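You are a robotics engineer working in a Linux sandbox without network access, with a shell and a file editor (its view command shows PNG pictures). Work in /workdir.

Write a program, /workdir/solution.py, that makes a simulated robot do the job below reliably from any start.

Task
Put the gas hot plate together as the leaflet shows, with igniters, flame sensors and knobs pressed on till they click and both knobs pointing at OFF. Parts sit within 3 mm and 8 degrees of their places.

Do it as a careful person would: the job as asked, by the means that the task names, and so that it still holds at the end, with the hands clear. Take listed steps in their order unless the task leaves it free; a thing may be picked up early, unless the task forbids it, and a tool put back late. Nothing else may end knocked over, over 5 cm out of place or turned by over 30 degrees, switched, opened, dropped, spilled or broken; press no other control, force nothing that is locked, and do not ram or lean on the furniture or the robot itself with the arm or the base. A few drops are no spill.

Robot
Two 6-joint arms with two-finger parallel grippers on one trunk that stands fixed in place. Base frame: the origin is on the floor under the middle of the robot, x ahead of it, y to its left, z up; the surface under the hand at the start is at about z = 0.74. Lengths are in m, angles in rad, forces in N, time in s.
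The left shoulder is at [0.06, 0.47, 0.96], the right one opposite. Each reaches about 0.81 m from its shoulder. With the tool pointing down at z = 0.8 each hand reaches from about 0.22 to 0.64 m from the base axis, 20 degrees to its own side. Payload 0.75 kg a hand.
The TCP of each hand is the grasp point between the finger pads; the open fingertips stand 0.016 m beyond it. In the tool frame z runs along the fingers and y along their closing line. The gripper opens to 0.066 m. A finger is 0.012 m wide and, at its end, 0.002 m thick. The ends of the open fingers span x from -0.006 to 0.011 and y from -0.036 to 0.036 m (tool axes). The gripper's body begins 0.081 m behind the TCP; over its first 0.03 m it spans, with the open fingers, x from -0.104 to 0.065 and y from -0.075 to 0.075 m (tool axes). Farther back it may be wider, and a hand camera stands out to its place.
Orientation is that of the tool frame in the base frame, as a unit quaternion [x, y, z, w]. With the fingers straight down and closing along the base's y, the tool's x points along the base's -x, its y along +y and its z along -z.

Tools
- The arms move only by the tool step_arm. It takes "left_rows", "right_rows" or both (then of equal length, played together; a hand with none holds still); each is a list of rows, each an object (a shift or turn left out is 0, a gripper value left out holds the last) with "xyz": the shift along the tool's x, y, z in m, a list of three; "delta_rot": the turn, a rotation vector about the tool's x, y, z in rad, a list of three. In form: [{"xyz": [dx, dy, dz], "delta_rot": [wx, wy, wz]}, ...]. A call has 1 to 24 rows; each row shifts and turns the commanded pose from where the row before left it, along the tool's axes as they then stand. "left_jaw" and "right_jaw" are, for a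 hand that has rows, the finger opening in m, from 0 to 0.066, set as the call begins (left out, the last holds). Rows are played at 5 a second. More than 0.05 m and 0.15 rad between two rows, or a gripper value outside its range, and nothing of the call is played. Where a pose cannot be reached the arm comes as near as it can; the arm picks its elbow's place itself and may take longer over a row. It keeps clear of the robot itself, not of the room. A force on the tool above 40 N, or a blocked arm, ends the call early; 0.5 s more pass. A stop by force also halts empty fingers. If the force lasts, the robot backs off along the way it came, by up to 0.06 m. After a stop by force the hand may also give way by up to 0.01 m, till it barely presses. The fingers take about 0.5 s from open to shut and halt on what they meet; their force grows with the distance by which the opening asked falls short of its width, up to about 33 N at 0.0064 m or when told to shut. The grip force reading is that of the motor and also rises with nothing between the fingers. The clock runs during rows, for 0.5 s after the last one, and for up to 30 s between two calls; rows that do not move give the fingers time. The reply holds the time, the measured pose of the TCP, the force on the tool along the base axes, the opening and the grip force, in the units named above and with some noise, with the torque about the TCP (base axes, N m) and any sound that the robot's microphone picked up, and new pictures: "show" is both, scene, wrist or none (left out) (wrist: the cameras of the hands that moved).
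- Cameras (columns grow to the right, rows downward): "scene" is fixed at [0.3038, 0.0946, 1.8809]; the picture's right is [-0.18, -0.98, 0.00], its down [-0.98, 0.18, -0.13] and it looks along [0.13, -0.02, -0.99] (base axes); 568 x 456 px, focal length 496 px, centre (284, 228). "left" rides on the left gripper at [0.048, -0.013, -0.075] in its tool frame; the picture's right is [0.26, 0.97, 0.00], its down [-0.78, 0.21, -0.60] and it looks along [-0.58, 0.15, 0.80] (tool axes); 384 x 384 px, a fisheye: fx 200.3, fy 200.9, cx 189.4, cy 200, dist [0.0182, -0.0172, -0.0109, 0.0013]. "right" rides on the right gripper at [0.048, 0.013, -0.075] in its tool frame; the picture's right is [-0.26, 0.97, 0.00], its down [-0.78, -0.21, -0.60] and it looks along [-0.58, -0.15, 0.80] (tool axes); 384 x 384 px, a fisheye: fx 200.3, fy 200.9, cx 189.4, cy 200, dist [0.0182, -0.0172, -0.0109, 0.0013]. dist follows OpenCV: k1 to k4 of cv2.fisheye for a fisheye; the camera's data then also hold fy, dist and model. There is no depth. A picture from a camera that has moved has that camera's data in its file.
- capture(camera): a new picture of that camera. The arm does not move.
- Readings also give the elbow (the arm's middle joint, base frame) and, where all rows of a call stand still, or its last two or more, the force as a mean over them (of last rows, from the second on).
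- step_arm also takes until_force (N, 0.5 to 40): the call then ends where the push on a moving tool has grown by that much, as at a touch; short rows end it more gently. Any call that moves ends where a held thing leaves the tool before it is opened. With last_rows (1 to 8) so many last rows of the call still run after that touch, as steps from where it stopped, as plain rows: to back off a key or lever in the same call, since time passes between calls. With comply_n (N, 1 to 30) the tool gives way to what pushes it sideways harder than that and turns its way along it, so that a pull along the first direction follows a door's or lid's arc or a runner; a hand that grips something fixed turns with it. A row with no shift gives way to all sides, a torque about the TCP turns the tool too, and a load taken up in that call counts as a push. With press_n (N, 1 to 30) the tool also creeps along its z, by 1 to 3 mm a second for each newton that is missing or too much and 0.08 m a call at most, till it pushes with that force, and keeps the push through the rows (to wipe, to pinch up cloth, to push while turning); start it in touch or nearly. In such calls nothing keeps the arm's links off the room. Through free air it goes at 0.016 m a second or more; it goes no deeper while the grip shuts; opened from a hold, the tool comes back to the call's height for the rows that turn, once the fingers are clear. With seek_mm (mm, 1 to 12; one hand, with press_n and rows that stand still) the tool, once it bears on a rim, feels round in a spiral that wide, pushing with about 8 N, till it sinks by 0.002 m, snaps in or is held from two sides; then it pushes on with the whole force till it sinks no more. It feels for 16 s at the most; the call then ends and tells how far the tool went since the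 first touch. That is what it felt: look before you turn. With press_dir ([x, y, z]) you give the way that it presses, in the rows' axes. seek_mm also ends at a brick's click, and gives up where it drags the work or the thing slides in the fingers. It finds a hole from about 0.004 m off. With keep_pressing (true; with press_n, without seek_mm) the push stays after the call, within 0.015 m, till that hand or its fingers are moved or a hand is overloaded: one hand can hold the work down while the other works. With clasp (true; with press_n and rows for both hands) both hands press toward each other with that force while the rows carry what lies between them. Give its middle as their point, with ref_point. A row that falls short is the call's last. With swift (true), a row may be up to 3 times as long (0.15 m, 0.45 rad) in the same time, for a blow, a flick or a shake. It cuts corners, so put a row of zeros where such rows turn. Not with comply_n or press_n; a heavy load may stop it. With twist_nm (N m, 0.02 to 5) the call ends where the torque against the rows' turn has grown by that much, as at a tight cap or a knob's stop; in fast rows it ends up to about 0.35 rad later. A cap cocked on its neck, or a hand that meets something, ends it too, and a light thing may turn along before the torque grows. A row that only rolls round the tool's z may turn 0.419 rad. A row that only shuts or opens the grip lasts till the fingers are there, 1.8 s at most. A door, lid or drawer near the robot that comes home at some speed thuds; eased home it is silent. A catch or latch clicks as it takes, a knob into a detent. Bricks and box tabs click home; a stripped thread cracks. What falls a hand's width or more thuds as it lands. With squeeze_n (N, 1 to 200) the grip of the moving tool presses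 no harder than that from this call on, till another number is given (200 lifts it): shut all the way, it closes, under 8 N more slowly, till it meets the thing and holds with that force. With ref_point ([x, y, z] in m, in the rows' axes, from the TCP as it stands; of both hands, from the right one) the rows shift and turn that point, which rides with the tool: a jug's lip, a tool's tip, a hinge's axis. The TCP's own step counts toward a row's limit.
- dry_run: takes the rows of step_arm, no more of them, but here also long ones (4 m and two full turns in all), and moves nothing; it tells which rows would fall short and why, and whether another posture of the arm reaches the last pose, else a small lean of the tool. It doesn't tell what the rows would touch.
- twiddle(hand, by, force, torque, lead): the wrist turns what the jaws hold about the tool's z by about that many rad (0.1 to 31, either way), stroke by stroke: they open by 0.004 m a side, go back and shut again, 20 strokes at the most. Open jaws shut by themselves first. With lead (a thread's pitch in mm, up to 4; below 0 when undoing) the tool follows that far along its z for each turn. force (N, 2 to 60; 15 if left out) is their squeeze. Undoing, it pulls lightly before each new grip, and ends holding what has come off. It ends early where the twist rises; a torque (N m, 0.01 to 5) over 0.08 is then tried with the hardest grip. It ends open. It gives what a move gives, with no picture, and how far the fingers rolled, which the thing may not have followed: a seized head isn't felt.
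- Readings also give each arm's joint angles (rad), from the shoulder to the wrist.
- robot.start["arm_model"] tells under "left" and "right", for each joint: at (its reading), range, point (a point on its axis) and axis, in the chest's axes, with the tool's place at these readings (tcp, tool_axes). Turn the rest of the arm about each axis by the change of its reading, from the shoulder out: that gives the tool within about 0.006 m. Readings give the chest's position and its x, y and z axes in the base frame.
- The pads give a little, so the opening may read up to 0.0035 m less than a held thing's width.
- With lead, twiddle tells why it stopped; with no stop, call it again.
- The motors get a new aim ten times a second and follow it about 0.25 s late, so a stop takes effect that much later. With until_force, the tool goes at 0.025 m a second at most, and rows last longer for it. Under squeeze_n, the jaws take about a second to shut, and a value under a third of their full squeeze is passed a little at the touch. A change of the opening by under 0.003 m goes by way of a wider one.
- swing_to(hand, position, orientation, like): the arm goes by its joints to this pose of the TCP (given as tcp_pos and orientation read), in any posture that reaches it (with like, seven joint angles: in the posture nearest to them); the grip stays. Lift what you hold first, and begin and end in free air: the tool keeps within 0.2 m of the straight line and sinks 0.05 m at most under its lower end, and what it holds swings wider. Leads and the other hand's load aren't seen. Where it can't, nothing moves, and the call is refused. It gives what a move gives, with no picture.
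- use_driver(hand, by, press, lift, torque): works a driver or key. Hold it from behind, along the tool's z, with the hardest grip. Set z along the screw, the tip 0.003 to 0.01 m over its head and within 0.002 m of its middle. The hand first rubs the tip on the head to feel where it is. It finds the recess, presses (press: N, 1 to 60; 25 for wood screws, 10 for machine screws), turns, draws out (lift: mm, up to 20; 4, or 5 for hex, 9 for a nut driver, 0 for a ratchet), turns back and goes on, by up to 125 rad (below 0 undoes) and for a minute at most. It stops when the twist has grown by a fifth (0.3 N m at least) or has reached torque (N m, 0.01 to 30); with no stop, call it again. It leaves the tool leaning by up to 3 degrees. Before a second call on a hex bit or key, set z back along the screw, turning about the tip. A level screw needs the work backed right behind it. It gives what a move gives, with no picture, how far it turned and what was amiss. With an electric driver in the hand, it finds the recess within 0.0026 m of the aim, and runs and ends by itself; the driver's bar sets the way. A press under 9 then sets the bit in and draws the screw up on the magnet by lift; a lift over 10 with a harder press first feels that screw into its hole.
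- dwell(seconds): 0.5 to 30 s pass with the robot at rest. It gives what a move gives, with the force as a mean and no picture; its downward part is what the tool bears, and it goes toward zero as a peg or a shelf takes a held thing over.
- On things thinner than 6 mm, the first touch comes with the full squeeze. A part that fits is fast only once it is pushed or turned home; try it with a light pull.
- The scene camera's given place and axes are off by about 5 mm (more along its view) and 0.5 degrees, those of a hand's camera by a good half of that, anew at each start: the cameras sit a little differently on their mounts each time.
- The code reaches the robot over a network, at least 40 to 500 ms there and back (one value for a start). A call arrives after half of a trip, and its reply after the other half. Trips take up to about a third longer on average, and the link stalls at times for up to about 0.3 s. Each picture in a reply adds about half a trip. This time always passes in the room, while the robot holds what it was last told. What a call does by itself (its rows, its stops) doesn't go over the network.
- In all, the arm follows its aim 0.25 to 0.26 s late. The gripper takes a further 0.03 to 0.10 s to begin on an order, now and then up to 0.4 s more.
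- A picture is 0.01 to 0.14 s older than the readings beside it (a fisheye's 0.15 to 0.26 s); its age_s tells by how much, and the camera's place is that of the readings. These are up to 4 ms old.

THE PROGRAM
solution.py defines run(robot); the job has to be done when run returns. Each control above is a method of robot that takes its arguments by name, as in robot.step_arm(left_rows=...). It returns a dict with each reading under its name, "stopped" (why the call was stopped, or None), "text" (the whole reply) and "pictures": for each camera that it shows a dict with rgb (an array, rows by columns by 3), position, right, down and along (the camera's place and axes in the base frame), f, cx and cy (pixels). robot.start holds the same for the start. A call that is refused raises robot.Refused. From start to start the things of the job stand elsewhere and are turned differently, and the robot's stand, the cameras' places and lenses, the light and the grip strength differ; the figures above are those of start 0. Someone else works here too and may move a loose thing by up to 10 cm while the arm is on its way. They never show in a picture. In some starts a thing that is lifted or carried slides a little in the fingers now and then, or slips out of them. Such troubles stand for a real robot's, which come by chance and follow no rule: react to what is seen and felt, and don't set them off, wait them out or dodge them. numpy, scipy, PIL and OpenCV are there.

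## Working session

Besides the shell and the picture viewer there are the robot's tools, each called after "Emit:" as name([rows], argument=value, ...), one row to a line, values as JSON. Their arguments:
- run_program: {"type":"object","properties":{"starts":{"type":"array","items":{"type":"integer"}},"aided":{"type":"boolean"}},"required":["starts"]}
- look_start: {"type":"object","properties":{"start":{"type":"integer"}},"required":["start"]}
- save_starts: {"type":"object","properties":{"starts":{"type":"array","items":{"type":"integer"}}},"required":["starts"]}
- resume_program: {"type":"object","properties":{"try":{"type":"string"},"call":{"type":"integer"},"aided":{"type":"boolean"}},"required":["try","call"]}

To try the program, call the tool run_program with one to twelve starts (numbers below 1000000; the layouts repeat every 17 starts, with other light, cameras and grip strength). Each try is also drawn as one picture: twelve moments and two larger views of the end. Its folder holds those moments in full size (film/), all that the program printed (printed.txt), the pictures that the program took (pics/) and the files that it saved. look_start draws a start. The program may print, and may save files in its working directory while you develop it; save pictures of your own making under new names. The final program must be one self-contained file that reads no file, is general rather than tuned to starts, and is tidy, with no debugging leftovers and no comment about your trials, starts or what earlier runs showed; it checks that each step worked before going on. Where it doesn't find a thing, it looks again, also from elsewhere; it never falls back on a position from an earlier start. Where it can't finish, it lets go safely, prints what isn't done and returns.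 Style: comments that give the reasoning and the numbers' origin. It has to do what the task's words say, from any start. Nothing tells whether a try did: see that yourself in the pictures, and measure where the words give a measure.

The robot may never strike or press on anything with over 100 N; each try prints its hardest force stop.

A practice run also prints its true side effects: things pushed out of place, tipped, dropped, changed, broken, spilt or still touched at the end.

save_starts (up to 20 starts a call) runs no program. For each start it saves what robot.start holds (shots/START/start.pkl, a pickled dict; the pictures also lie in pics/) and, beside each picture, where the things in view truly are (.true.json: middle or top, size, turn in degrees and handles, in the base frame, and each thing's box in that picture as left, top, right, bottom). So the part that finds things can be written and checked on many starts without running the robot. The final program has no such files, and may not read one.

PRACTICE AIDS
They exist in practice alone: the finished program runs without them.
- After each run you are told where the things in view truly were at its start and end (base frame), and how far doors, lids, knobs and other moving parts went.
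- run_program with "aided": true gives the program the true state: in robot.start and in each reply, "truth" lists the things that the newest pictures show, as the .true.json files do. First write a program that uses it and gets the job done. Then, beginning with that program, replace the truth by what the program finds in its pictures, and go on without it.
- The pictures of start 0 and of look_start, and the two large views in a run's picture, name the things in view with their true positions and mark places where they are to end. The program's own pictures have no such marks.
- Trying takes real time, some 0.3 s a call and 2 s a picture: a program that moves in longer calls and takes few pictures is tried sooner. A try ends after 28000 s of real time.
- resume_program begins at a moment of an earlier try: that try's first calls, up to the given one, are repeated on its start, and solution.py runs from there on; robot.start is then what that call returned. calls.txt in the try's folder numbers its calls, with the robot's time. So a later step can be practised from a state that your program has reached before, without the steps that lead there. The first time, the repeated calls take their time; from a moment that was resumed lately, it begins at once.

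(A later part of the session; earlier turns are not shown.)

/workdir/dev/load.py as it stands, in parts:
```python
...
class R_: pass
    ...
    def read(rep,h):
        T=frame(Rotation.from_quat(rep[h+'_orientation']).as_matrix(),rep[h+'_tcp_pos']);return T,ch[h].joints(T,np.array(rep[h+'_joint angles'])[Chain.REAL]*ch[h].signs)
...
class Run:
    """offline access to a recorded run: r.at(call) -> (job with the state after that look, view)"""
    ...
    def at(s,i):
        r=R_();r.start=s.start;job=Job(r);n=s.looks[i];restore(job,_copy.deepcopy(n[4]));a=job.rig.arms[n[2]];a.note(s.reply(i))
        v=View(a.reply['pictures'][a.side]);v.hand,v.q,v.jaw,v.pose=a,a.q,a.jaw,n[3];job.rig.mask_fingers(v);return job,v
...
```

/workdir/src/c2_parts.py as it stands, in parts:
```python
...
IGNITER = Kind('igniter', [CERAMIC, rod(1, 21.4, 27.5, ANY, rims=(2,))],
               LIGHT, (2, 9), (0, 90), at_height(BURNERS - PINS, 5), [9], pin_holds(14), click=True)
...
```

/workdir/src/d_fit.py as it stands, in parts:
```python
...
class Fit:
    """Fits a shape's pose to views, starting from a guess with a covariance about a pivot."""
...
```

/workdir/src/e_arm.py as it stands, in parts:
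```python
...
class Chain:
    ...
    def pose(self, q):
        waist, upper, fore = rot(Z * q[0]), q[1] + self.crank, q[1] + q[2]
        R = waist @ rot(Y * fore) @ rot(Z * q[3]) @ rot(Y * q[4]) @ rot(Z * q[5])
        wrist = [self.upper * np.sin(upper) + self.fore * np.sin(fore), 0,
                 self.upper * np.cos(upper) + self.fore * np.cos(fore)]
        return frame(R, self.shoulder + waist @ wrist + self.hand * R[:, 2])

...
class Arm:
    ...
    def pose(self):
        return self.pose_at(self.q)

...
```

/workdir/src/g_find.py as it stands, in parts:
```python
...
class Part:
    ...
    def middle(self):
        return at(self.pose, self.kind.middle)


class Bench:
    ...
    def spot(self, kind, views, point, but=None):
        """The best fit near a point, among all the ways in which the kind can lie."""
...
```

View /tmp/p.png

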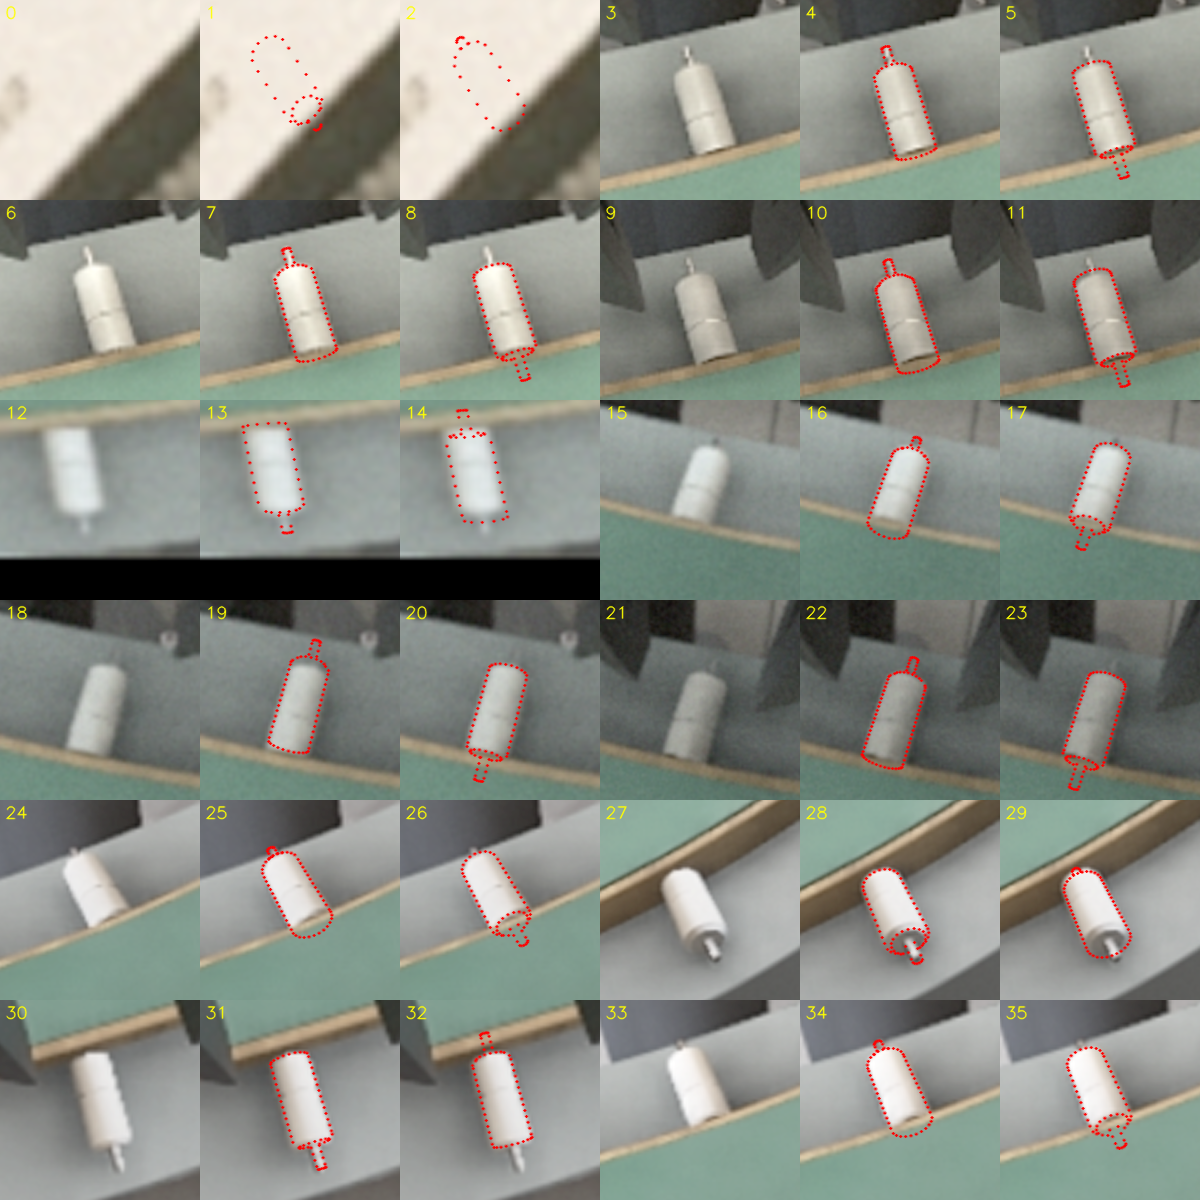

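```bash
cd /workdir; cat > /tmp/a.py <<'E'
exec(open('/workdir/dev/load.py').read())
st=Fit.settle
def spy(f,*a):
    st(f,*a);print('    axis',np.round(f.pose[:3,2],2),'guess',np.round(f.guess[:3,2],2),np.round(at(f.pose,IGNITER.middle)*1e3,1),'q%.2f m%.1f'%(f.quality,f.merit));return f
Fit.settle=spy
for run,i,j in (('021_start7',50,47),('021_start8',20,16)):
    r=Run(run);job,v=r.at(i);P=min([q for q in job.bench.parts if q.kind is IGNITER],key=lambda q:q.middle[2]);print(run,P.middle*1e3,P.pose[:3,2])
    job.bench.spot(IGNITER,[v],P.middle,P)
E
python3 /tmp/a.py
```

```text
021_start7 [267.83 -56.4  744.37] [-1.    0.01  0.  ]
    axis [-0. -0.  1.] guess [0. 0. 1.] [269.3 -56.7 753.7] q0.48 m-1.0
    axis [-1.   -0.01  0.  ] guess [-1.  0.  0.] [265.6 -56.2 744.4] q0.64 m7.6
    axis [1.   0.01 0.  ] guess [1. 0. 0.] [273.5 -56.1 744.1] q0.63 m6.9
    axis [ 0.94  0.35 -0.  ] guess [0.87 0.5  0.  ] [265.8 -57.  744.8] q0.36 m-7.5
    axis [ 1.    0.01 -0.01] guess [ 1.   -0.01 -0.01] [273.4 -56.  743.1] q0.68 m9.8
021_start8 [279.18 146.86 745.32] [ 1.   -0.04 -0.  ]
    axis [-0.  0.  1.] guess [0. 0. 1.] [280.3 147.7 753.7] q0.35 m-7.7
    axis [-1.    0.05 -0.  ] guess [-1.  0.  0.] [273.5 146.6 744.3] q0.63 m6.3
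    axis [ 1.   -0.05  0.  ] guess [1. 0. 0.] [278.7 146.3 744.1] q0.45 m-2.5
    axis [-0.99  0.1   0.  ] guess [-0.87  0.5   0.  ] [273.6 146.6 744.5] q0.60 m5.0
    axis [ 1.   -0.07  0.  ] guess [ 1.   -0.03  0.  ] [279.5 146.1 743.4] q0.48 m-1.3
```

```bash
cd /workdir && wc -l src/* dev/*.py && cat src/a_geom.py src/b_solids.py
```

```text
   105 src/a_geom.py
   141 src/b_solids.py
    62 src/c1_shapes.py
    98 src/c2_parts.py
   187 src/d_fit.py
   241 src/e_arm.py
    87 src/f_rig.py
   222 src/g_find.py
   156 src/h_plan.py
   343 src/i_job.py
    46 dev/ba.py
    30 dev/e1.py
    40 dev/e2.py
    13 dev/e3.py
    23 dev/e4.py
    20 dev/e5.py
    22 dev/e6.py
    25 dev/findbench.py
    18 dev/findstat.py
     8 dev/fing.py
    57 dev/k2.py
    35 dev/kin.py
    36 dev/lib0.py
    55 dev/lib1.py
    95 dev/load.py
     1 dev/m0.py
     5 dev/m1.py
    17 dev/mlog.py
    11 dev/mont.py
    23 dev/par.py
    27 dev/plansim.py
    18 dev/plot.py
    86 dev/rec.py
    15 dev/shapes.py
    12 dev/sub.py
    45 dev/tools.py
   186 dev/vis.py
    40 dev/x0.py
    22 dev/x1.py
    44 dev/x2.py
    47 dev/x3.py
    16 dev/x4.py
    12 dev/x5.py
     7 dev/x6.py
  2799 total
"""Assembles the two-burner gas hot plate as its leaflet shows."""
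import collections
import copy
import functools
import itertools
import re

import cv2
import numpy as np
from scipy import ndimage
from scipy.spatial import ConvexHull, KDTree
from scipy.spatial.transform import Rotation

MM = 1e-3
DEG = np.pi / 180
X, Y, Z = np.eye(3)
EYE = np.eye(4)


# ---------------------------------------------------------------- geometry
# Poses are 4 x 4 matrices in metres. Shapes are written down in millimetres.

def unit(v):
    return v / np.maximum(np.linalg.norm(v, axis=-1, keepdims=True), 1e-12)


def norm(v):
    return float(np.linalg.norm(v))


def apart(points, point):
    """Distances as seen from above."""
    return np.linalg.norm((points - point)[..., :2], axis=-1)


def rot(v):
    """Rotation matrix of a rotation vector."""
    return cv2.Rodrigues(np.asarray(v, float))[0]


def rvec(R):
    return Rotation.from_matrix(R[:3, :3]).as_rotvec()


def frame(R=EYE[:3, :3], p=(0, 0, 0)):
    T = np.eye(4)
    T[:3, :3], T[:3, 3] = R, p
    return T


def shift(p):
    return frame(p=p)


def turn(v):
    return frame(rot(v))


def inv(T):
    return frame(T[:3, :3].T, -T[:3, :3].T @ T[:3, 3])


def at(T, points):
    return np.asarray(points) @ T[:3, :3].T + T[:3, 3]


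def pos(T):
    return T[:3, 3]


def about(x, centre):
    """The motion that turns by x[3:] about a centre and shifts by x[:3]."""
    R = rot(x[3:])
    return frame(R, centre + x[:3] - R @ centre)


def between(A, B):
    """Shift and turn (base axes) that take pose A to pose B."""
    return np.r_[pos(B) - pos(A), rvec(B[:3, :3] @ A[:3, :3].T)]


def moved(T, x):
    return about(x, pos(T)) @ T


def wrap(a, period=2 * np.pi):
    return (a + period / 2) % period - period / 2


def yaw_of(T):
    return np.arctan2(T[1, 0], T[0, 0])


def lean_of(T):
    return np.arccos(np.clip(T[2, 2], -1, 1))


def spread(mm, degrees):
    """Covariance of a pose with these standard deviations."""
    return np.diag(np.r_[np.broadcast_to(mm, 3) * MM, np.broadcast_to(degrees, 3) * DEG] ** 2)


def pointing(heading, tilt=0.0):
    """Fingers down, leaning their tips forward by tilt; the camera trails behind them."""
    return rot(Z * heading) @ rot(Y * (np.pi - tilt))


# ---------------------------------------------------------------- solids
# A shape is a list of solids. Each solid tells its outline as seen from an eye and
# which points it hides. Its tone says how it differs from what lies behind it.

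ANY, DARK, LIGHT, GREEN, BRASS, COPPER, UNSEEN = range(7)
TONES = np.array([[0, 0, 0], [-.33, -.33, -.33], [.33, .33, .33], [-1, 1, 0],
                  [.5, .3, -.8], [1, -1, 0]], np.float32)
DOT_GAP = 5 * MM    # half a fingertip's width


def evenly(count):
    return np.linspace(0, 2 * np.pi, count, endpoint=False)


def strung(a, b):
    return np.linspace(a, b, 2 + int(norm(b - a) / DOT_GAP))


class Lathe:
    """A turned solid. The profile (r, z) runs from the bottom outward, up and inward.

    Its circles count where they are outline (rims) or always (creases); walls are the
    segments whose sides count.
    """

    def __init__(self, profile, tone, xy=(0, 0), rims=None, walls=None, creases=()):
        self.profile = np.array(profile, float) * MM
        self.centre = np.array([*xy, 0.]) * MM
        self.tone, self.creases = tone, creases
        along = unit(np.diff(self.profile, axis=0))
        self.normals = np.c_[along[:, 1], -along[:, 0]]
        self.rims = range(1, len(profile) - 1) if rims is None else rims
        self.walls = np.flatnonzero(self.normals[:, 0] > 0.1) if walls is None else walls

    def outline(self, eye, gap):
        """Yields points, their tangents, outward normals and tone, some gap apart."""
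        eye = eye - self.centre
        for i in sorted({*self.rims, *self.creases}):
            r, z = self.profile[i]
            before, after = self.normals[i - 1], self.normals[i]
            angles = evenly(int(np.clip(2 * np.pi * r / gap, 12, 160)))
            out = np.c_[np.cos(angles), np.sin(angles), 0 * angles]
            sight = np.c_[out @ eye - r, eye[2] - z + 0 * angles]
            rim = ((sight @ before > 0) != (sight @ after > 0)) & (i in self.rims)
            keep = rim | (i in self.creases)
            out, (nr, nz) = out[keep], unit(before + after)
            yield (self.centre + r * out + z * Z, out @ [[0, 1, 0], [-1, 0, 0], [0, 0, 0]],
                   nr * out + nz * Z, np.where(rim[keep], self.tone, ANY))
        aside = max(np.hypot(eye[0], eye[1]), 1e-9)
        for i in self.walls:
            (r0, z0), (r1, z1) = self.profile[i:i + 2]
            nr, nz = self.normals[i]
            cos = (r0 - nz * (eye[2] - z0) / nr) / aside
            count = max(1, round(np.hypot(r1 - r0, z1 - z0) * aside / norm(eye) / gap))
            ones, t = np.ones((count, 1)), (np.arange(count)[:, None] + 0.5) / count
            for side in (-1, 1):
                angle = np.arctan2(eye[1], eye[0]) + side * np.arccos(np.clip(cos, -1, 1))
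                out = np.array([np.cos(angle), np.sin(angle), 0])
                line = (r1 - r0) * out + (z1 - z0) * Z
                if abs(cos) < 1:
                    yield (self.centre + r0 * out + z0 * Z + t * line, ones * unit(line),
                           ones * (nr * out + nz * Z), np.full(count, self.tone))

    def dots(self):
        """Points on the surface, for keeping clear of it."""
        circles = np.vstack([strung(a, b) for a, b in zip(self.profile, self.profile[1:])])
        return self.centre + np.array([(r * np.cos(angle), r * np.sin(angle), z) for r, z in circles
                                       for angle in evenly(6 + int(2 * np.pi * r / DOT_GAP))])

    def hides(self, points, eye):
        """Cuts each line of sight with the cone of each segment."""
        start, sight = (points - self.centre)[:, None], (eye - points)[:, None]
        (r0, z0), (dr, dz) = self.profile[:-1].T, np.diff(self.profile, axis=0).T
        rise = np.where(np.abs(sight[..., 2]) < 1e-7, 1e-7, sight[..., 2])
        t0, t1 = (z0 - start[..., 2]) / rise, np.where(dz == 0, 1e-6, dz) / rise
        x0, x1 = start[..., :2] + t0[..., None] * sight[..., :2], t1[..., None] * sight[..., :2]
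        a = (x1 * x1).sum(-1) - dr * dr + 1e-18
        b = (x0 * x1).sum(-1) - r0 * dr
        root = b * b - a * ((x0 * x0).sum(-1) - r0 * r0)
        hit = np.zeros(root.shape, bool)
        for side in (-1, 1):
            u = (-b + side * np.sqrt(np.maximum(root, 0))) / a
            t = t0 + u * t1
            hit |= (root >= 0) & (u >= 0) & (u <= 1) & (t > 0) & (t < 1)
        return hit.any(1)


class Hull:
    """A convex solid. Where lines (pairs of corners) are given, only these edges count."""

    def __init__(self, corners, tone, lines=None, always=False):
        self.corners = np.array(corners, float) * MM
        self.centre, self.tone, self.always = self.corners.mean(0), tone, always
        hull = ConvexHull(self.corners)
        self.planes, self.edges, self.pairs = hull.equations, [], []
        for f, (face, beside) in enumerate(zip(hull.simplices, hull.neighbors)):
            for corner, g in zip(face, beside):
                pair = tuple(sorted(face[face != corner]))
                bent = self.planes[f, :3] @ self.planes[g, :3] < 0.99999
                if f < g and bent:
                    self.pairs.append(list(pair))
                    if tone != UNSEEN and (lines is None or pair in lines):
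                        self.edges.append((pair, self.planes[[f, g]]))
        self.edges.sort(key=lambda edge: edge[0])

    def outline(self, eye, gap):
        for pair, planes in self.edges:
            a, b = self.corners[list(pair)]
            facing = planes[:, :3] @ eye + planes[:, 3] > 0
            if self.always or facing[0] != facing[1]:
                count = int(np.clip(norm(b - a) / gap, 1, 100))
                ones, t = np.ones((count, 1)), (np.arange(count)[:, None] + 0.5) / count
                out = planes[:, :3].sum(0) * ([1, 1, 0.01] if self.always else 1)
                yield a + t * (b - a), ones * unit(b - a), ones * unit(out), np.full(count, self.tone)

    def dots(self):
        return np.vstack([strung(*self.corners[pair]) for pair in self.pairs])

    def distance(self, points):
        """How near the nearest point comes, at the least; below zero inside."""
        return (self.planes[:, :3] @ points.T + self.planes[:, 3:]).max(0).min(initial=1.0)

    def hides(self, points, eye):
        height = points @ self.planes[:, :3].T + self.planes[:, 3]
        climb = (eye - points) @ self.planes[:, :3].T + 1e-15
        t = -height / climb
        return np.where(climb < 0, t, 0).max(1).clip(0) < np.where(climb > 0, t, 1).min(1).clip(None, 1)


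def block(low, high, tone, yaw=0.0, **options):
    corners = np.array(list(itertools.product(*zip(low, high))))
    return Hull(corners @ rot(Z * yaw).T, tone, **options)


def rod(radius, bottom, top, tone, xy=(0, 0), **options):
    return Lathe([(0, bottom), (radius, bottom), (radius, top), (0, top)], tone, xy, **options)


TOP_EDGES = {(1, 3), (1, 5), (3, 7), (5, 7)}   # of a block
```

```bash
cd /workdir && cat src/c1_shapes.py src/c2_parts.py
```

```text
# ---------------------------------------------------------------- shapes
# All sizes were measured in close pictures of the hand cameras, to about 0.3 mm.

TABLE_Z, BOARD_Z, CASE_Z = 0.740, 0.752, 0.814
BOARD_HALF, CASE_HALF = np.array([0.165, 0.425]), np.array([0.095, 0.180])
TABLE_FRONT, TABLE_LEFT = -0.200, 0.440     # in the board's frame
PEGS = np.array([(0, 395), (0, -395), (-115, 22), (-115, -22)])     # on the mat

# The case's frame: the middle of its top, x away from the knobs, y toward the large burner.
BURNERS = np.array([(12, 95), (12, -95)])
PINS = np.array([(33.8, 0), (30.1, 0)])     # ahead of and behind each burner's middle
SPINDLES = np.array([(-71, 30), (-71, -30)])


def case_shape():
    # The top's edge is rounded, so its outline lies a little inside the full size.
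    shape = [block((-94.3, -179.2, -4), (94.3, 179.2, -1.4), LIGHT, lines=TOP_EDGES),
             block((-93.7, -178.7, -56), (93.7, 178.7, -4), UNSEEN)]
    for burner, pin, spindle, bore in zip(BURNERS, PINS, SPINDLES, (12.3, 9.6)):
        neck = [(0, 4.8), (17, 4.8), (17, 16.7), (bore + 1.6, 16.7), (bore, 15), (bore, 4.8), (0, 4.8)]
        shape += [Lathe([(0, 0), (40, 0), (40, 3.2), (38.6, 4.7), (0, 4.7)], DARK, burner),
                  Lathe(neck, ANY, burner, rims=(1,), walls=(1,), creases=(3,)),
                  rod(3.4, 4.8, 6.6, BRASS, burner, walls=(), rims=(2,)),
                  rod(1.25, 4.8, 13.8, BRASS, burner + pin),
                  rod(1.25, 4.8, 13, ANY, burner - pin, rims=()),
                  rod(5.8, 0, 1.5, DARK, spindle),
                  rod(2.6, 1.5, 11.7, BRASS, spindle)]
    return shape


CASE = case_shape()
MAT = [block((-162, -422, -0.1), (162, 422, 0), GREEN, lines=TOP_EDGES, always=True)]

# One finger in the tool's frame, y from half the opening: its wedge and the knuckle behind.
FINGER = np.array([(8.9, 0, 15.2), (-0.9, 0, 15.2), (8.9, 1.85, 15.2), (-0.9, 1.85, 15.2),
                   (18, 4.5, -30), (18, 21.5, -30), (-17.1, 4.5, -30), (-17.1, 21.5, -30)])
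FINGER_EDGES = {(0, 1), (0, 2), (0, 4), (0, 5), (1, 6), (2, 3), (2, 5)}
KNUCKLE = np.array([(x, y, z) for y in (5, 27) for x, z in
                    ((18, -30), (21, -42), (29, -49), (31, -56), (23, -75), (-14, -75), (-28, -60), (-17, -30))])


# The gripper's body is a cross within the task's figures: the rail, a stalk and the camera.
BODY = [block((-40, -75, -140), (40, 75, -81), UNSEEN), block((-104, -26, -125), (-40, 26, -81), UNSEEN),
        block((32, -32, -111), (65, 32, -63), UNSEEN)]


@functools.lru_cache(64)
def fingers(jaw):
    """The two wedges, then the two knuckles."""
    return [Hull((corners + [0, jaw / MM / 2, 0]) * [1, side, 1], tone, lines=FINGER_EDGES)
            for corners, tone in ((FINGER, DARK), (KNUCKLE, UNSEEN)) for side in (1, -1)]


# What the hand must miss besides the parts: in the case's, the board's and the base frame.
# The leaflet stands somewhere behind the case and leans back; its solid covers all such places.
CASE_BULK = [block((-95, -180, -62), (95, 180, 0), UNSEEN)]
BOARD_BULK = [block((-165, -425, -50), (165, 425, 0), UNSEEN),
              Hull([(x, y, z) for y in (-300, 300) for x, z in ((220, -12), (285, 260), (400, 260), (400, -12))], UNSEEN)]
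ROOM_BULK = [block((-500, -1500, 0), (1500, 1500, 740), UNSEEN), block((-100, -610, 0), (180, 610, 835), UNSEEN),
             block((-20, 390, 0), (140, 550, 1000), UNSEEN), block((-20, -550, 0), (140, -390, 1000), UNSEEN)]


# ---------------------------------------------------------------- parts
# A part's frame: the middle of its foot, z up, x along a knob's pointer.

PAD = np.array([4, 0, 11]) * MM    # the middle of the patch with which the fingertips touch
JAW_OPEN = 0.066
TILTS = (-40, -30, -20, -10, 0, 10, 20, 25, 30, 35, 40, 45, 50)


class Hold:
    """A way to pinch a part: the tool's pose in the part's frame and the width between the pads."""

    def __init__(self, point, width, tilt, heading=0):
        axes = rot(Z * heading * DEG) @ pointing(0.0, tilt * DEG)
        self.pose, self.width = frame(axes, np.array(point) * MM) @ shift(-PAD), width * MM
        self.jaw = min(self.width + 16 * MM, JAW_OPEN)
        # The camera sees best, and a press twists the part least, at a slight forward tilt.
        self.cost = ((tilt - 15) / 30) ** 2


class Kind:
    """A sort of part. It looks the same after each of its turns about its axis."""

    def __init__(self, name, shape, tone, radii, leans, seats, rises, holds, turns=24, click=False):
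        self.name, self.shape, self.tone, self.holds = name, shape, tone, holds
        self.radii = radii         # of circles that lie on it and beside it, seen from above
        self.leans = np.array(leans) * DEG     # how it can lie: on a side, or over the board's edge
        self.seats = [shift(np.array(seat) * MM) for seat in seats]     # in the case's frame
        self.rises = np.array(rises) * MM      # heights over its seat at which it meets guides
        self.click = click         # whether it snaps on
        self.turns = [turn(Z * angle) for angle in evenly(turns)]
        self.round = turns == 24
        self.yaws = [0] if self.round else evenly(12)[:12 // turns]     # that look different
        self.dots = np.vstack([solid.dots() for solid in shape])
        self.radius, self.height = np.hypot(*self.dots[:, :2].T).max(), self.dots[:, 2].max()
        self.middle = Z * self.height / 2


def at_height(places, z):
    return [(x, y, z) for x, y in places]


def pin_holds(z):
    """The second lot is for one on its side: the tips reach just 3.4 mm past its axis."""
    steep = np.array([-70, -60, -50, -45, -40, 45, 50, 55, 60, 70, 90])
    backs = np.sign(steep) * (4.2 * np.abs(np.sin(steep * DEG)) + 4.9 * np.cos(steep * DEG) - 3.4)
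    return ([Hold((0, 0, z), 9.6, tilt) for tilt in TILTS]
            + [Hold((-back, 0, z), 9.6, tilt) for back, tilt in zip(backs, steep)])


def head(name, burner, radius, stem):
    top = [(0, 10), (radius, 10), (radius, 24), (12.1, 24), (10.6, 22.5), (10.6, 17), (0, 17)]
    shape = [Lathe(top, BRASS, rims=(1, 2), walls=(1,), creases=(3,)), rod(stem, 0, 10, ANY, rims=(1,))]
    return Kind(name, shape, BRASS, (radius - 8, radius + 7), (0, 40), [(*burner, 6)], [11],
                [Hold((0, 0, 19), 2 * radius, tilt) for tilt in TILTS])


def cap(name, burner, radius):
    top = [(0, 6), (radius, 6), (radius, 13.5), (radius - 1.5, 15), (0, 15)]
    shape = [Lathe(top, DARK), rod(10, 0, 6, DARK, rims=(1,))]
    return Kind(name, shape, DARK, (radius - 8, radius + 6), (0, 30), [(*burner, 23.5)], [7],
                [Hold((0, 0, 12.5), 2 * radius, tilt) for tilt in TILTS])


CERAMIC = Lathe([(0, 0), (4.7, 0), (4.7, 20.4), (3.7, 21.4), (0, 21.4)], ANY, walls=(1,), creases=(3,))
PROBE = Lathe([(0, 15.7), (2.35, 15.7), (2.35, 23.8), (1, 28), (0, 28)], ANY, rims=(3,))
IGNITER = Kind('igniter', [CERAMIC, rod(1, 21.4, 27.5, ANY, rims=(2,))],
               LIGHT, (2, 9), (0, 90), at_height(BURNERS - PINS, 5), [9], pin_holds(14), click=True)
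SENSOR = Kind('flame sensor', [rod(4.6, 0, 15.7, COPPER), PROBE],
              COPPER, (2, 9), (0, 90), at_height(BURNERS + PINS, 6), [8], pin_holds(12), click=True)

# The ring is pinched by its wall. Its rolled rim and the lip round its hole each show two edges.
DISH = [(41.9, 0), (60, 0), (64.4, 12.4), (63.4, 13.7), (62.5, 13.7), (58, 1.5), (44.5, 1.5),
        (43.5, 2.9), (41.9, 2.7), (41.9, 0), (60, 0)]
RING = Kind('drip ring', [Lathe(DISH, ANY, rims=(1, 2, 3, 8, 9), walls=(), creases=(4, 7))],
            ANY, (53, 35, 71), (0, 8), at_height(BURNERS, 0), [35, 6],
            [Hold((0, side * 61.8, 10), 2.5, tilt) for side in (1, -1) for tilt in TILTS])

HEADS = head('large head', BURNERS[0], 27, 12), head('small head', BURNERS[1], 21, 9)
CAPS = cap('large cap', BURNERS[0], 28), cap('small cap', BURNERS[1], 22)

# The grate is pinched by the inner end of an arm, the place nearest to its weight.
HOOP = [(68.7, 0), (74, 0), (74, 6.5), (68.7, 6.5), (68.7, 0), (74, 0)]
GRATE = Kind('grate', [Lathe(HOOP, DARK, walls=())]
             + [block(low, high, DARK, yaw) for yaw in evenly(4) + np.pi / 4
                for low, high in (((68.8, -2.4, 6.5), (74, 2.4, 42.4)), ((31, -2.3, 42.4), (74, 2.3, 54)))],
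             DARK, (71, 63, 79), (0, 8), at_height(BURNERS, 0), [14],
             [Hold((27, 27, 49), 4.6, tilt, heading) for heading in (45, 225) for tilt in TILTS], turns=4)

# The knob is pinched by the sides or the ends of its bar. OFF lies along the case's x.
KNOB = Kind('knob', [rod(18, 0, 5.2, DARK), block((-15.6, -4.5, 5.2), (15.6, 4.5, 23), DARK),
                     block((3, -2, 23), (15.4, 2, 23.3), LIGHT, lines=TOP_EDGES, always=True)],
            DARK, (12, 24), (0, 33), at_height(SPINDLES, 2), [10],
            [Hold((0, 0, 14), width, tilt, heading) for tilt in TILTS
             for heading, width in ((0, 9), (180, 9), (90, 31), (270, 31))], turns=1, click=True)

LEAFLET_ORDER = (IGNITER, SENSOR, RING, *HEADS, *CAPS, GRATE, KNOB)
```

```bash
cd /workdir && cat src/d_fit.py src/e_arm.py
```

```text
# ---------------------------------------------------------------- pictures and fitting

class View:
    """A picture with its lens. pose is the camera's; fingers masks the hand that bears it."""

    def __init__(self, picture):
        axes = np.array([picture['right'], picture['down'], picture['along']]).T
        self.read = frame(Rotation.from_matrix(axes).as_matrix(), picture['position'])
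        self.pose, self.rgb = self.read, picture['rgb']
        self.focal = np.array([picture['f'], picture.get('fy', picture['f'])])
        self.centre = np.array([picture['cx'], picture['cy']]) - 0.5
        self.bends = np.r_[1, picture['dist']] if picture.get('model') == 'fisheye' else None
        self.clear = np.zeros(self.rgb.shape[:2], bool)
        self.clear[3:-3, 3:-3] = True
        if self.bends is not None:
            # A fisheye's picture is black beyond about 212 px and smeared just inside that.
            rows, columns = np.indices(self.clear.shape)
            self.clear &= np.hypot(columns - self.centre[0], rows - self.centre[1]) < 208
        self.lens, self.hand, self.blinds = self.clear.copy(), None, []

    def pixels(self, points):
        """Projects points that are given in the camera's frame."""
        if self.bends is None:
            return points[..., :2] / np.maximum(points[..., 2:], 1e-3) * self.focal + self.centre
        r = np.maximum(np.hypot(points[..., 0], points[..., 1]), 1e-9)
        angle = np.minimum(np.arctan2(r, points[..., 2]), 1.5)
        bent = angle * np.polyval(self.bends[::-1], angle * angle)
        return points[..., :2] * (bent / r)[..., None] * self.focal + self.centre

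    def project(self, points):
        return self.pixels(at(inv(self.pose), points))

    def shows(self, uv):
        index = np.clip(np.rint(uv).astype(int), 0, np.array(self.clear.shape[::-1]) - 1)
        return self.clear[index[..., 1], index[..., 0]]

    @functools.lru_cache(18)
    def slopes(self, blur):
        """Colour gradients, scaled so that a clean edge reads about as high as its step."""
        smooth = cv2.GaussianBlur(self.rgb.astype(np.float32), (0, 0), blur)
        smooth *= 1.25 * np.hypot(blur, 0.9)
        return cv2.Sobel(smooth, -1, 1, 0, ksize=1), cv2.Sobel(smooth, -1, 0, 1, ksize=1)


def sample(image, uv):
    uv = uv.astype(np.float32)
    return cv2.remap(image, uv[..., 0], uv[..., 1], cv2.INTER_LINEAR, borderMode=cv2.BORDER_REPLICATE)


def unhidden(points, eye, things):
    """Which points no thing, a (shape, pose), hides from the eye."""
    seen = np.ones(len(points), bool)
    for shape, pose in things:
        back = inv(pose)
        for solid in shape:
            if seen.any():
                seen[seen] = ~solid.hides(at(back, points[seen]), at(back, eye))
    return seen


class Edges:
    """The outline of a shape at a pose, as far as one view shows it, some pixels apart."""

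    def __init__(self, view, shape, pose, others, gap):
        self.view, eye = view, at(inv(pose), pos(view.pose))
        runs = [run for solid in shape
                for run in solid.outline(eye, gap * norm(eye - solid.centre) / view.focal[0])]
        points, tangents, normals, tones = map(np.concatenate, zip(*runs))
        uv = view.project(at(pose, points))
        keep = view.shows(uv)
        # Lifted a little off their solid, so that they don't hide themselves.
        keep[keep] = unhidden(at(pose, (points + 0.15 * MM * normals)[keep]), pos(view.pose),
                              [(shape, pose), *others, *view.blinds])
        self.share, self.count = keep.mean(), int(keep.sum())
        self.points, self.tones, self.uv = points[keep], tones[keep], uv[keep]
        self.along = unit(view.project(at(pose, self.points + 1e-5 * tangents[keep])) - self.uv)
        across = self.along[:, ::-1] * [1, -1]
        outward = view.project(at(pose, self.points + 1e-5 * normals[keep])) - self.uv
        self.out = across * np.where((outward * across).sum(1) < 0, -1, 1)[:, None]

    def contrast(self, uv, blur):
        """The step in the expected tone across and along the outline, at rows of pixels."""
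        gx, gy = (sample(slope, uv) for slope in self.view.slopes(blur))
        across, along = (gx * d[:, None, :1] + gy * d[:, None, 1:] for d in (self.out, self.along))
        tone, plain = TONES[self.tones][:, None], (self.tones == ANY)[:, None]
        return (np.where(plain, 0.58 * np.linalg.norm(across, axis=-1), -(across * tone).sum(-1)),
                np.where(plain, 0.58 * np.linalg.norm(along, axis=-1), np.abs((along * tone).sum(-1))))

    def motion(self, pose, pivot):
        """The pixels at a pose, and how they move with a shift and a turn about the pivot."""
        points = at(pose, self.points)
        uv = self.view.project(points)
        slope = np.stack([(self.view.project(points + 1e-5 * axis) - uv) / 1e-5 for axis in (X, Y, Z)], -1)
        return uv, np.concatenate([slope, np.cross((points - pivot)[:, None], slope)], -1)

    def measure(self, span):
        """Finds each point's edge within span pixels, preferring strong and near ones."""
        steps = np.arange(-span - 1, span + 1.01, 0.5)
        uv = self.uv[:, None] + steps[:, None] * self.out[:, None]
        across, along = np.mean([self.contrast(uv + k * self.along[:, None], 0.7) for k in (-.8, .8)], 0)
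        inner = across[:, 1:-1]
        peaks = (inner >= across[:, :-2]) & (inner > across[:, 2:]) & (inner > 1.3 * along[:, 1:-1])
        merit = peaks * np.sqrt(np.maximum(inner, 0)) * np.exp(-(steps[1:-1] / span) ** 2)
        best = merit.argmax(1) + 1
        a, b, c = (across[np.arange(self.count), best + k] for k in (-1, 0, 1))
        offset = steps[best] + 0.25 * np.clip((a - c) / np.minimum(a - 2 * b + c, -1e-6), -1, 1)
        self.found = self.uv + self.out * offset[:, None]
        # Grain makes steps of a few grey levels; one of 10 counts half.
        self.weight = (merit.max(1) > 0) * b * b / (b * b + 100)


class Fit:
    """Fits a shape's pose to views, starting from a guess with a covariance about a pivot."""

    def __init__(self, views, shape, guess, cov, others=(), pivot=None):
        self.views, self.shape, self.others = views, shape, others
        self.guess = self.pose = guess
        self.cov, self.information = cov, np.linalg.inv(cov)
        self.pivot = pos(guess) if pivot is None else pivot
        self.quality = self.support = self.share = 0.0
        self.merit = -np.inf    # ranks rival fits: outline found, less outline missed

    def edges(self, gap):
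        edges = [Edges(view, self.shape, self.pose, self.others, gap) for view in self.views]
        return [e for e in edges if e.count]

    def offset(self):
        """Shift of the pivot and turn from the guess to the fitted pose."""
        change = self.pose @ inv(self.guess)
        return np.r_[at(change, self.pivot) - self.pivot, rvec(change)]

    def doubt(self):
        """How many pixels the outline may lie off its guess."""
        root = np.linalg.cholesky(self.cov)
        slopes = [e.motion(self.pose, self.pivot)[1] @ root for e in self.edges(10)]
        return np.sqrt(np.median((np.vstack(slopes) ** 2).sum((1, 2)))) if slopes else 0.0

    def search(self, tries=400, steps=12):
        """Random search, narrowing on the best tries while the pictures get sharper."""
        random, cov, prior = np.random.default_rng(0), self.cov, np.linalg.inv(self.cov)
        best = self.offset()[None]
        for step in range(steps):
            if step % 4 == 0:
                edges, centre = self.edges(5), self.offset()
                motions = [e.motion(self.pose, self.pivot + centre[:3]) for e in edges]
                if not edges:
                    break
            root = np.linalg.cholesky(cov + 1e-4 * self.cov)
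            poses = np.vstack([best, best.mean(0) + random.standard_normal((tries, 6)) @ root.T])
            score = -0.5 * ((poses @ prior) * poses).sum(1)
            for e, (uv, slope) in zip(edges, motions):
                scatter = np.sqrt(np.median(((slope @ root) ** 2).sum((1, 2))))
                blur = min(blur for blur in (1.2, 2, 3, 4.5, 7) if blur == 7 or blur > scatter / 3)
                across, along = e.contrast(uv[:, None] + (slope @ (poses - centre).T).transpose(0, 2, 1), blur)
                step_height = np.maximum(across - 0.7 * along, 0)
                score += (step_height / (step_height + 20) - 0.2).sum(0)
            best = poses[np.argsort(-score)[:tries // 16]]
            cov = 1.3 * np.cov(best.T)
            self.pose, self.merit = about(best[0], self.pivot) @ self.guess, score.max()
        return self

    def settle(self, spans=(4, 3, 2, 1.5)):
        """Robust least squares on the nearest edges. quality is the share of them that fit."""
        prior = np.linalg.inv(self.cov)
        for span in spans:
            edges = self.edges(2.5)
            for e in edges:
                e.measure(span)
            for _ in range(3):
                offset = self.offset()
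                pivot, self.information, pull = self.pivot + offset[:3], prior.copy(), -prior @ offset
                self.support = 0.0
                for e in edges:
                    uv, slope = e.motion(self.pose, pivot)
                    miss = ((e.found - uv) * e.out).sum(1)
                    slope = np.einsum('ij,ijk->ik', e.out, slope)
                    weight = e.weight / (1 + (miss / (0.45 * span)) ** 2) ** 2
                    self.information += slope.T @ (slope * weight[:, None])
                    pull += slope.T @ (weight * miss)
                    self.support += (e.weight * (np.abs(miss) < 1.2)).sum()
                self.pose = about(np.linalg.solve(self.information, pull), pivot) @ self.pose
            count = sum(e.count for e in edges)
            self.quality, self.merit = self.support / max(1, count), self.support - 0.5 * count
            self.share = max([e.share for e in edges], default=0.0)
        return self


# ---------------------------------------------------------------- arms

class Chain:
    """An arm's kinematics: waist, shoulder, elbow, forearm roll, wrist pitch, tool roll."""

    REAL = [0, 1, 3, 4, 5, 6]    # the robot lists a seventh joint, which doesn't move

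    def __init__(self, start, side):
        model = start['arm_model'][side]
        points = np.array(model['point'])[self.REAL] + start['chest position']
        self.shoulder = points[1]
        self.upper, self.fore = norm(points[2] - points[1]), norm(points[4] - points[2])
        self.hand = norm(np.add(model['tcp'], start['chest position']) - points[4])
        # The upper arm is cranked: it leans forward by this much at a reading of zero.
        self.crank = np.pi - np.arccos(unit(points[1] - points[2]) @ unit(points[4] - points[2]))
        self.crank = model['at'][3] - self.crank
        self.limits = np.array(model['range'])[self.REAL]
        self.signs = np.array([-1, 1, 1, -1, 1, -1]) if side == 'left' else np.ones(6)

    def pose(self, q):
        waist, upper, fore = rot(Z * q[0]), q[1] + self.crank, q[1] + q[2]
        R = waist @ rot(Y * fore) @ rot(Z * q[3]) @ rot(Y * q[4]) @ rot(Z * q[5])
        wrist = [self.upper * np.sin(upper) + self.fore * np.sin(fore), 0,
                 self.upper * np.cos(upper) + self.fore * np.cos(fore)]
        return frame(R, self.shoulder + waist @ wrist + self.hand * R[:, 2])

    def joints(self, pose, near=None):
        """The elbow-up joints nearest to near, else those with the wrist pitched forward.
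        A pose too far off gives the stretched arm."""
        wrist = pos(pose) - self.hand * pose[:3, 2] - self.shoulder
        cos = (wrist @ wrist - self.upper ** 2 - self.fore ** 2) / (2 * self.upper * self.fore)
        elbow, waist = np.arccos(np.clip(cos, -1, 1)), np.arctan2(wrist[1], wrist[0])
        upper = (np.arctan2(np.hypot(wrist[0], wrist[1]), wrist[2])
                 - np.arctan2(self.fore * np.sin(elbow), self.upper + self.fore * np.cos(elbow)))
        W = (rot(Z * waist) @ rot(Y * (upper + elbow))).T @ pose[:3, :3]
        roll, pitch = np.arctan2(W[1, 2], W[0, 2]), np.arccos(np.clip(W[2, 2], -1, 1))
        spin = np.arctan2(W[2, 1], -W[2, 0])
        if near is None:
            near = np.zeros(6)
        elif abs(wrap(roll - near[3])) > np.pi / 2:
            roll, pitch, spin = roll + np.pi, -pitch, spin + np.pi
        return np.array([waist, upper - self.crank, elbow + self.crank,
                         near[3] + wrap(roll - near[3]), pitch, near[5] + wrap(spin - near[5])])

    def slopes(self, q):
        """How the tool shifts and turns with each joint, a column for each."""
        return np.array([between(self.pose(q), self.pose(q + 1e-6 * joint)) for joint in np.eye(6)]).T / 1e-6

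    def loads(self, q):
        """Levers (m) by which the arm's weight bears on each joint."""
        upper, fore = self.upper * np.sin(q[1] + self.crank), self.fore * np.sin(q[1] + q[2])
        hand = self.hand * (np.sin(q[1] + q[2]) * np.cos(q[4]) + np.cos(q[1] + q[2]) * np.sin(q[4]) * np.cos(q[3]))
        return np.array([0, upper + 0.55 * fore + 0.2 * hand, fore + 0.4 * hand, -hand * np.sin(q[3]), hand, 0])


class Arm:
    """Moves one arm along true poses, making up for its errors and its joints' friction."""

    # At rest a joint reads off its aim by LAG[0] + LAG[1] * lever after turning forward, and
    # by LAG[2] + LAG[3] * lever after turning back (rad; fitted to both arms at many postures).
    LAG = np.array([[-2.5, -3, 0, -2.5, -3.7, -3.5], [0, 21, 0, 100, 45, 0],
                    [1, 11, 11, 2.5, 3.9, 2.5], [0, 94, 0, 60, 35, 0]]) * 1e-3

    STIFFNESS = np.array([43, 265, 227, 10, 37, 10])    # N m per rad, from pushes on the table

    def __init__(self, robot, side, errors):
        self.robot, self.side, self.chain = robot, side, Chain(robot.start, side)
        self.errors = errors           # joint zeros, base, camera mount, sag, the rest: see Rig
        self.note(robot.start)
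        self.aim = self.read           # the pose that the rows have commanded so far
        self.adrift = True             # whether that is known only roughly
        self.nominal_mount = inv(self.read) @ View(robot.start['pictures'][side]).read
        self.way = np.ones(6)          # 1 where a joint last turned forward, else -1
        self.learned = np.zeros((2, 6))
        self.clicked = False
        self.seen_at = self.q          # the joints at the last picture
        self.grip = None               # what it holds, and how

    def note(self, reply):
        self.reply = reply
        self.read = frame(Rotation.from_quat(reply[self.side + '_orientation']).as_matrix(),
                          reply[self.side + '_tcp_pos'])
        coarse = np.array(reply[self.side + '_joint angles'])[Chain.REAL] * self.chain.signs
        self.q = self.chain.joints(self.read, coarse)
        self.jaw = reply[self.side + '_gripper_width']

    def slack(self, q):
        return self.errors[:6] + np.r_[0, self.errors[18:20], 0, 0, 0] * self.chain.loads(q)

    def pose_at(self, q):
        pose = about(self.errors[6:12], self.chain.shoulder) @ self.chain.pose(q + self.slack(q))
        return moved(pose, self.errors[20:])

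    def joints_for(self, pose, near=None):
        pose = inv(about(self.errors[6:12], self.chain.shoulder)) @ moved(pose, -self.errors[20:])
        q = self.chain.joints(pose, near)
        return q - self.slack(q)

    @property
    def pose(self):
        return self.pose_at(self.q)

    @property
    def holds(self):
        """Whether the shut fingers have anything between them; the ring's wall reads 1.8 mm."""
        return self.jaw > 0.8 * MM

    @property
    def mount(self):
        return moved(self.nominal_mount, self.errors[12:18])

    def lag(self, q):
        forward, back = self.LAG[::2] + self.LAG[1::2] * self.chain.loads(q) + self.learned
        return np.where(self.way > 0, forward, back)

    def rows_to(self, aim):
        """Rows that take the commanded pose there, within a row's 0.05 m and 0.15 rad."""
        begin, change = self.aim, between(self.aim, aim)
        count = int(max(norm(change[:3]) / 0.048, norm(change[3:]) / 0.145)) + 1
        rows = []
        for k in range(1, count + 1):
            last, self.aim = self.aim, moved(begin, change * k / count)
            step = inv(last) @ self.aim
            rows.append({'xyz': pos(step).tolist(), 'delta_rot': rvec(step).tolist()})
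        return rows

    def play(self, rows, jaw=None, picture=False, **options):
        """Plays rows and tells whether all of them ran."""
        if jaw is not None:
            options[self.side + '_jaw'] = float(np.clip(jaw, 0, JAW_OPEN))
        for first in range(0, len(rows), 24):
            show = 'wrist' if picture and first + 24 >= len(rows) else 'none'
            options[self.side + '_rows'] = rows[first:first + 24]
            self.note(self.robot.step_arm(show=show, **options))
            for sound in re.findall('snap|click|pop', self.reply.get('heard', '')):
                self.clicked = sound != 'pop'
            if self.reply['stopped'] or 'out of reach' in self.reply['text']:
                # The rows no longer tell where the command stands; it is near the reading.
                self.aim, self.adrift = self.read, True
                return False
        return True

    def swing(self, q):
        """Goes to these joints in free air. Unlike rows, this sets the command outright."""
        aim = self.chain.pose(q - self.lag(q))
        like = np.insert(q * self.chain.signs, 2, 0).tolist()
        try:
            self.note(self.robot.swing_to(hand=self.side, position=pos(aim).tolist(), like=like,
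                                          orientation=Rotation.from_matrix(aim[:3, :3]).as_quat().tolist()))
        except self.robot.Refused:
            return
        self.adrift = bool(self.reply['stopped'])
        self.aim = self.read if self.adrift else aim

    def follow(self, path, rest=0, **options):
        """Goes through joint positions, one for each row, and rests for some rows."""
        rows, last = [], self.q
        for q in path:
            self.way = np.where(np.abs(q - last) > 0.0005, np.sign(q - last), self.way)
            rows += self.rows_to(self.chain.pose(q - self.lag(q)))
            last = q
        done = self.play(rows + [STILL] * rest, **options)
        if done and rest:
            miss = np.clip(self.q - last, -0.015, 0.015)
            self.learned = (self.learned + miss * (0.45 + 0.25 * np.outer([1, -1], self.way))).clip(-0.025, 0.025)
        return done

    def line(self, poses, step=0.03, begin=None):
        """Joint positions along straight lines through poses."""
        path = [self.q if begin is None else begin]
        for pose in poses:
            here = self.pose_at(path[-1])
            change = between(here, pose)
            count = int(max(norm(change[:3]) / step, norm(change[3:]) / (4 * step))) + 1
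            for k in range(1, count + 1):
                path.append(self.joints_for(moved(here, change * k / count), path[-1]))
        return path[1:]

    def travel(self, goal, level, jaw=None, **options):
        """Up, across by the joints and down to the goal; hand and load pass above the level."""
        dots = np.vstack([solid.corners for solid in fingers(JAW_OPEN) + BODY])
        if self.grip:
            dots = np.vstack([dots, at(self.grip.pose, self.grip.part.kind.dots)])

        def raised(pose):
            return shift(Z * max(0, level - at(pose, dots)[:, 2].min())) @ pose

        path = self.line([raised(self.pose)], 0.04)
        if self.adrift:
            self.follow(path)
            self.swing(path[-1])
            path = [self.q]
        first, last = path[-1], self.joints_for(raised(goal))
        count = int(np.abs((last - first) * [1, 1, 1, 0.7, 0.7, 0.7]).max() / 0.08) + 1
        for q in np.linspace(first, last, count + 1)[1:-1]:
            path.append(self.joints_for(raised(self.pose_at(q)), q))
        return self.follow(path + [last] + self.line([goal], 0.02, last), jaw=jaw, **options)

    def creep(self, goal, step):
        """Joint positions for a short move. The shoulder's friction is worth 25 mm of command,
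        so it isn't turned back for a trifle: the other joints stand in for it."""
        q = self.joints_for(goal, self.q)
        back = self.q[1] - q[1]
        if 0 < back < 0.012:
            slopes = self.chain.slopes(q) / np.array([0.3 * MM, 0.3 * MM, MM, DEG, DEG, DEG])[:, None]
            q += back * np.insert(np.linalg.lstsq(np.delete(slopes, 1, 1), -slopes[:, 1], rcond=None)[0], 1, 1)
        return list(np.linspace(self.q, q, 2 + int(norm(pos(goal) - pos(self.pose)) / step))[1:])

    def ease(self, goal, picture=False):
        """A short, slow move. Each one scatters by about half a millimetre, so it tries again."""
        for _ in range(4):
            if not self.follow(self.creep(goal, 0.008), rest=2):
                return False
            if norm((pos(goal) - pos(self.pose)) * [1, 1, 0.5]) < 0.8 * MM:
                break
        return not picture or self.play([STILL], picture=True)

    def land(self, goal):
        """Sinks to the goal, aims so far beyond it that the soft joints push with 2 N, and
        takes the push back, so that the hand stays put when it lets go."""
        path = self.creep(goal, 0.003)
        self.follow(path + [path[-1] - 2 * self.chain.slopes(path[-1])[2] / self.STIFFNESS] * 3)
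        return self.follow([self.q] * 2)

    def seek(self, force):
        """Feels round for the hole that lies below and pushes the part home."""
        self.play([STILL] * 2, press_n=force, press_dir=(-self.read[2, :3]).tolist(), seek_mm=4)
        self.aim, self.adrift = self.read, True

    def withdraw(self, distance, **options):
        """Goes straight up with a load, else out along the open fingers."""
        way = Z if self.grip else way_out(self.pose)
        return self.follow(self.line([shift(way * distance) @ self.pose], 0.007), rest=2, **options)

    def heading_to(self, point):
        return np.arctan2(*(point - self.chain.shoulder)[1::-1])


STILL = {'xyz': [0, 0, 0]}
```

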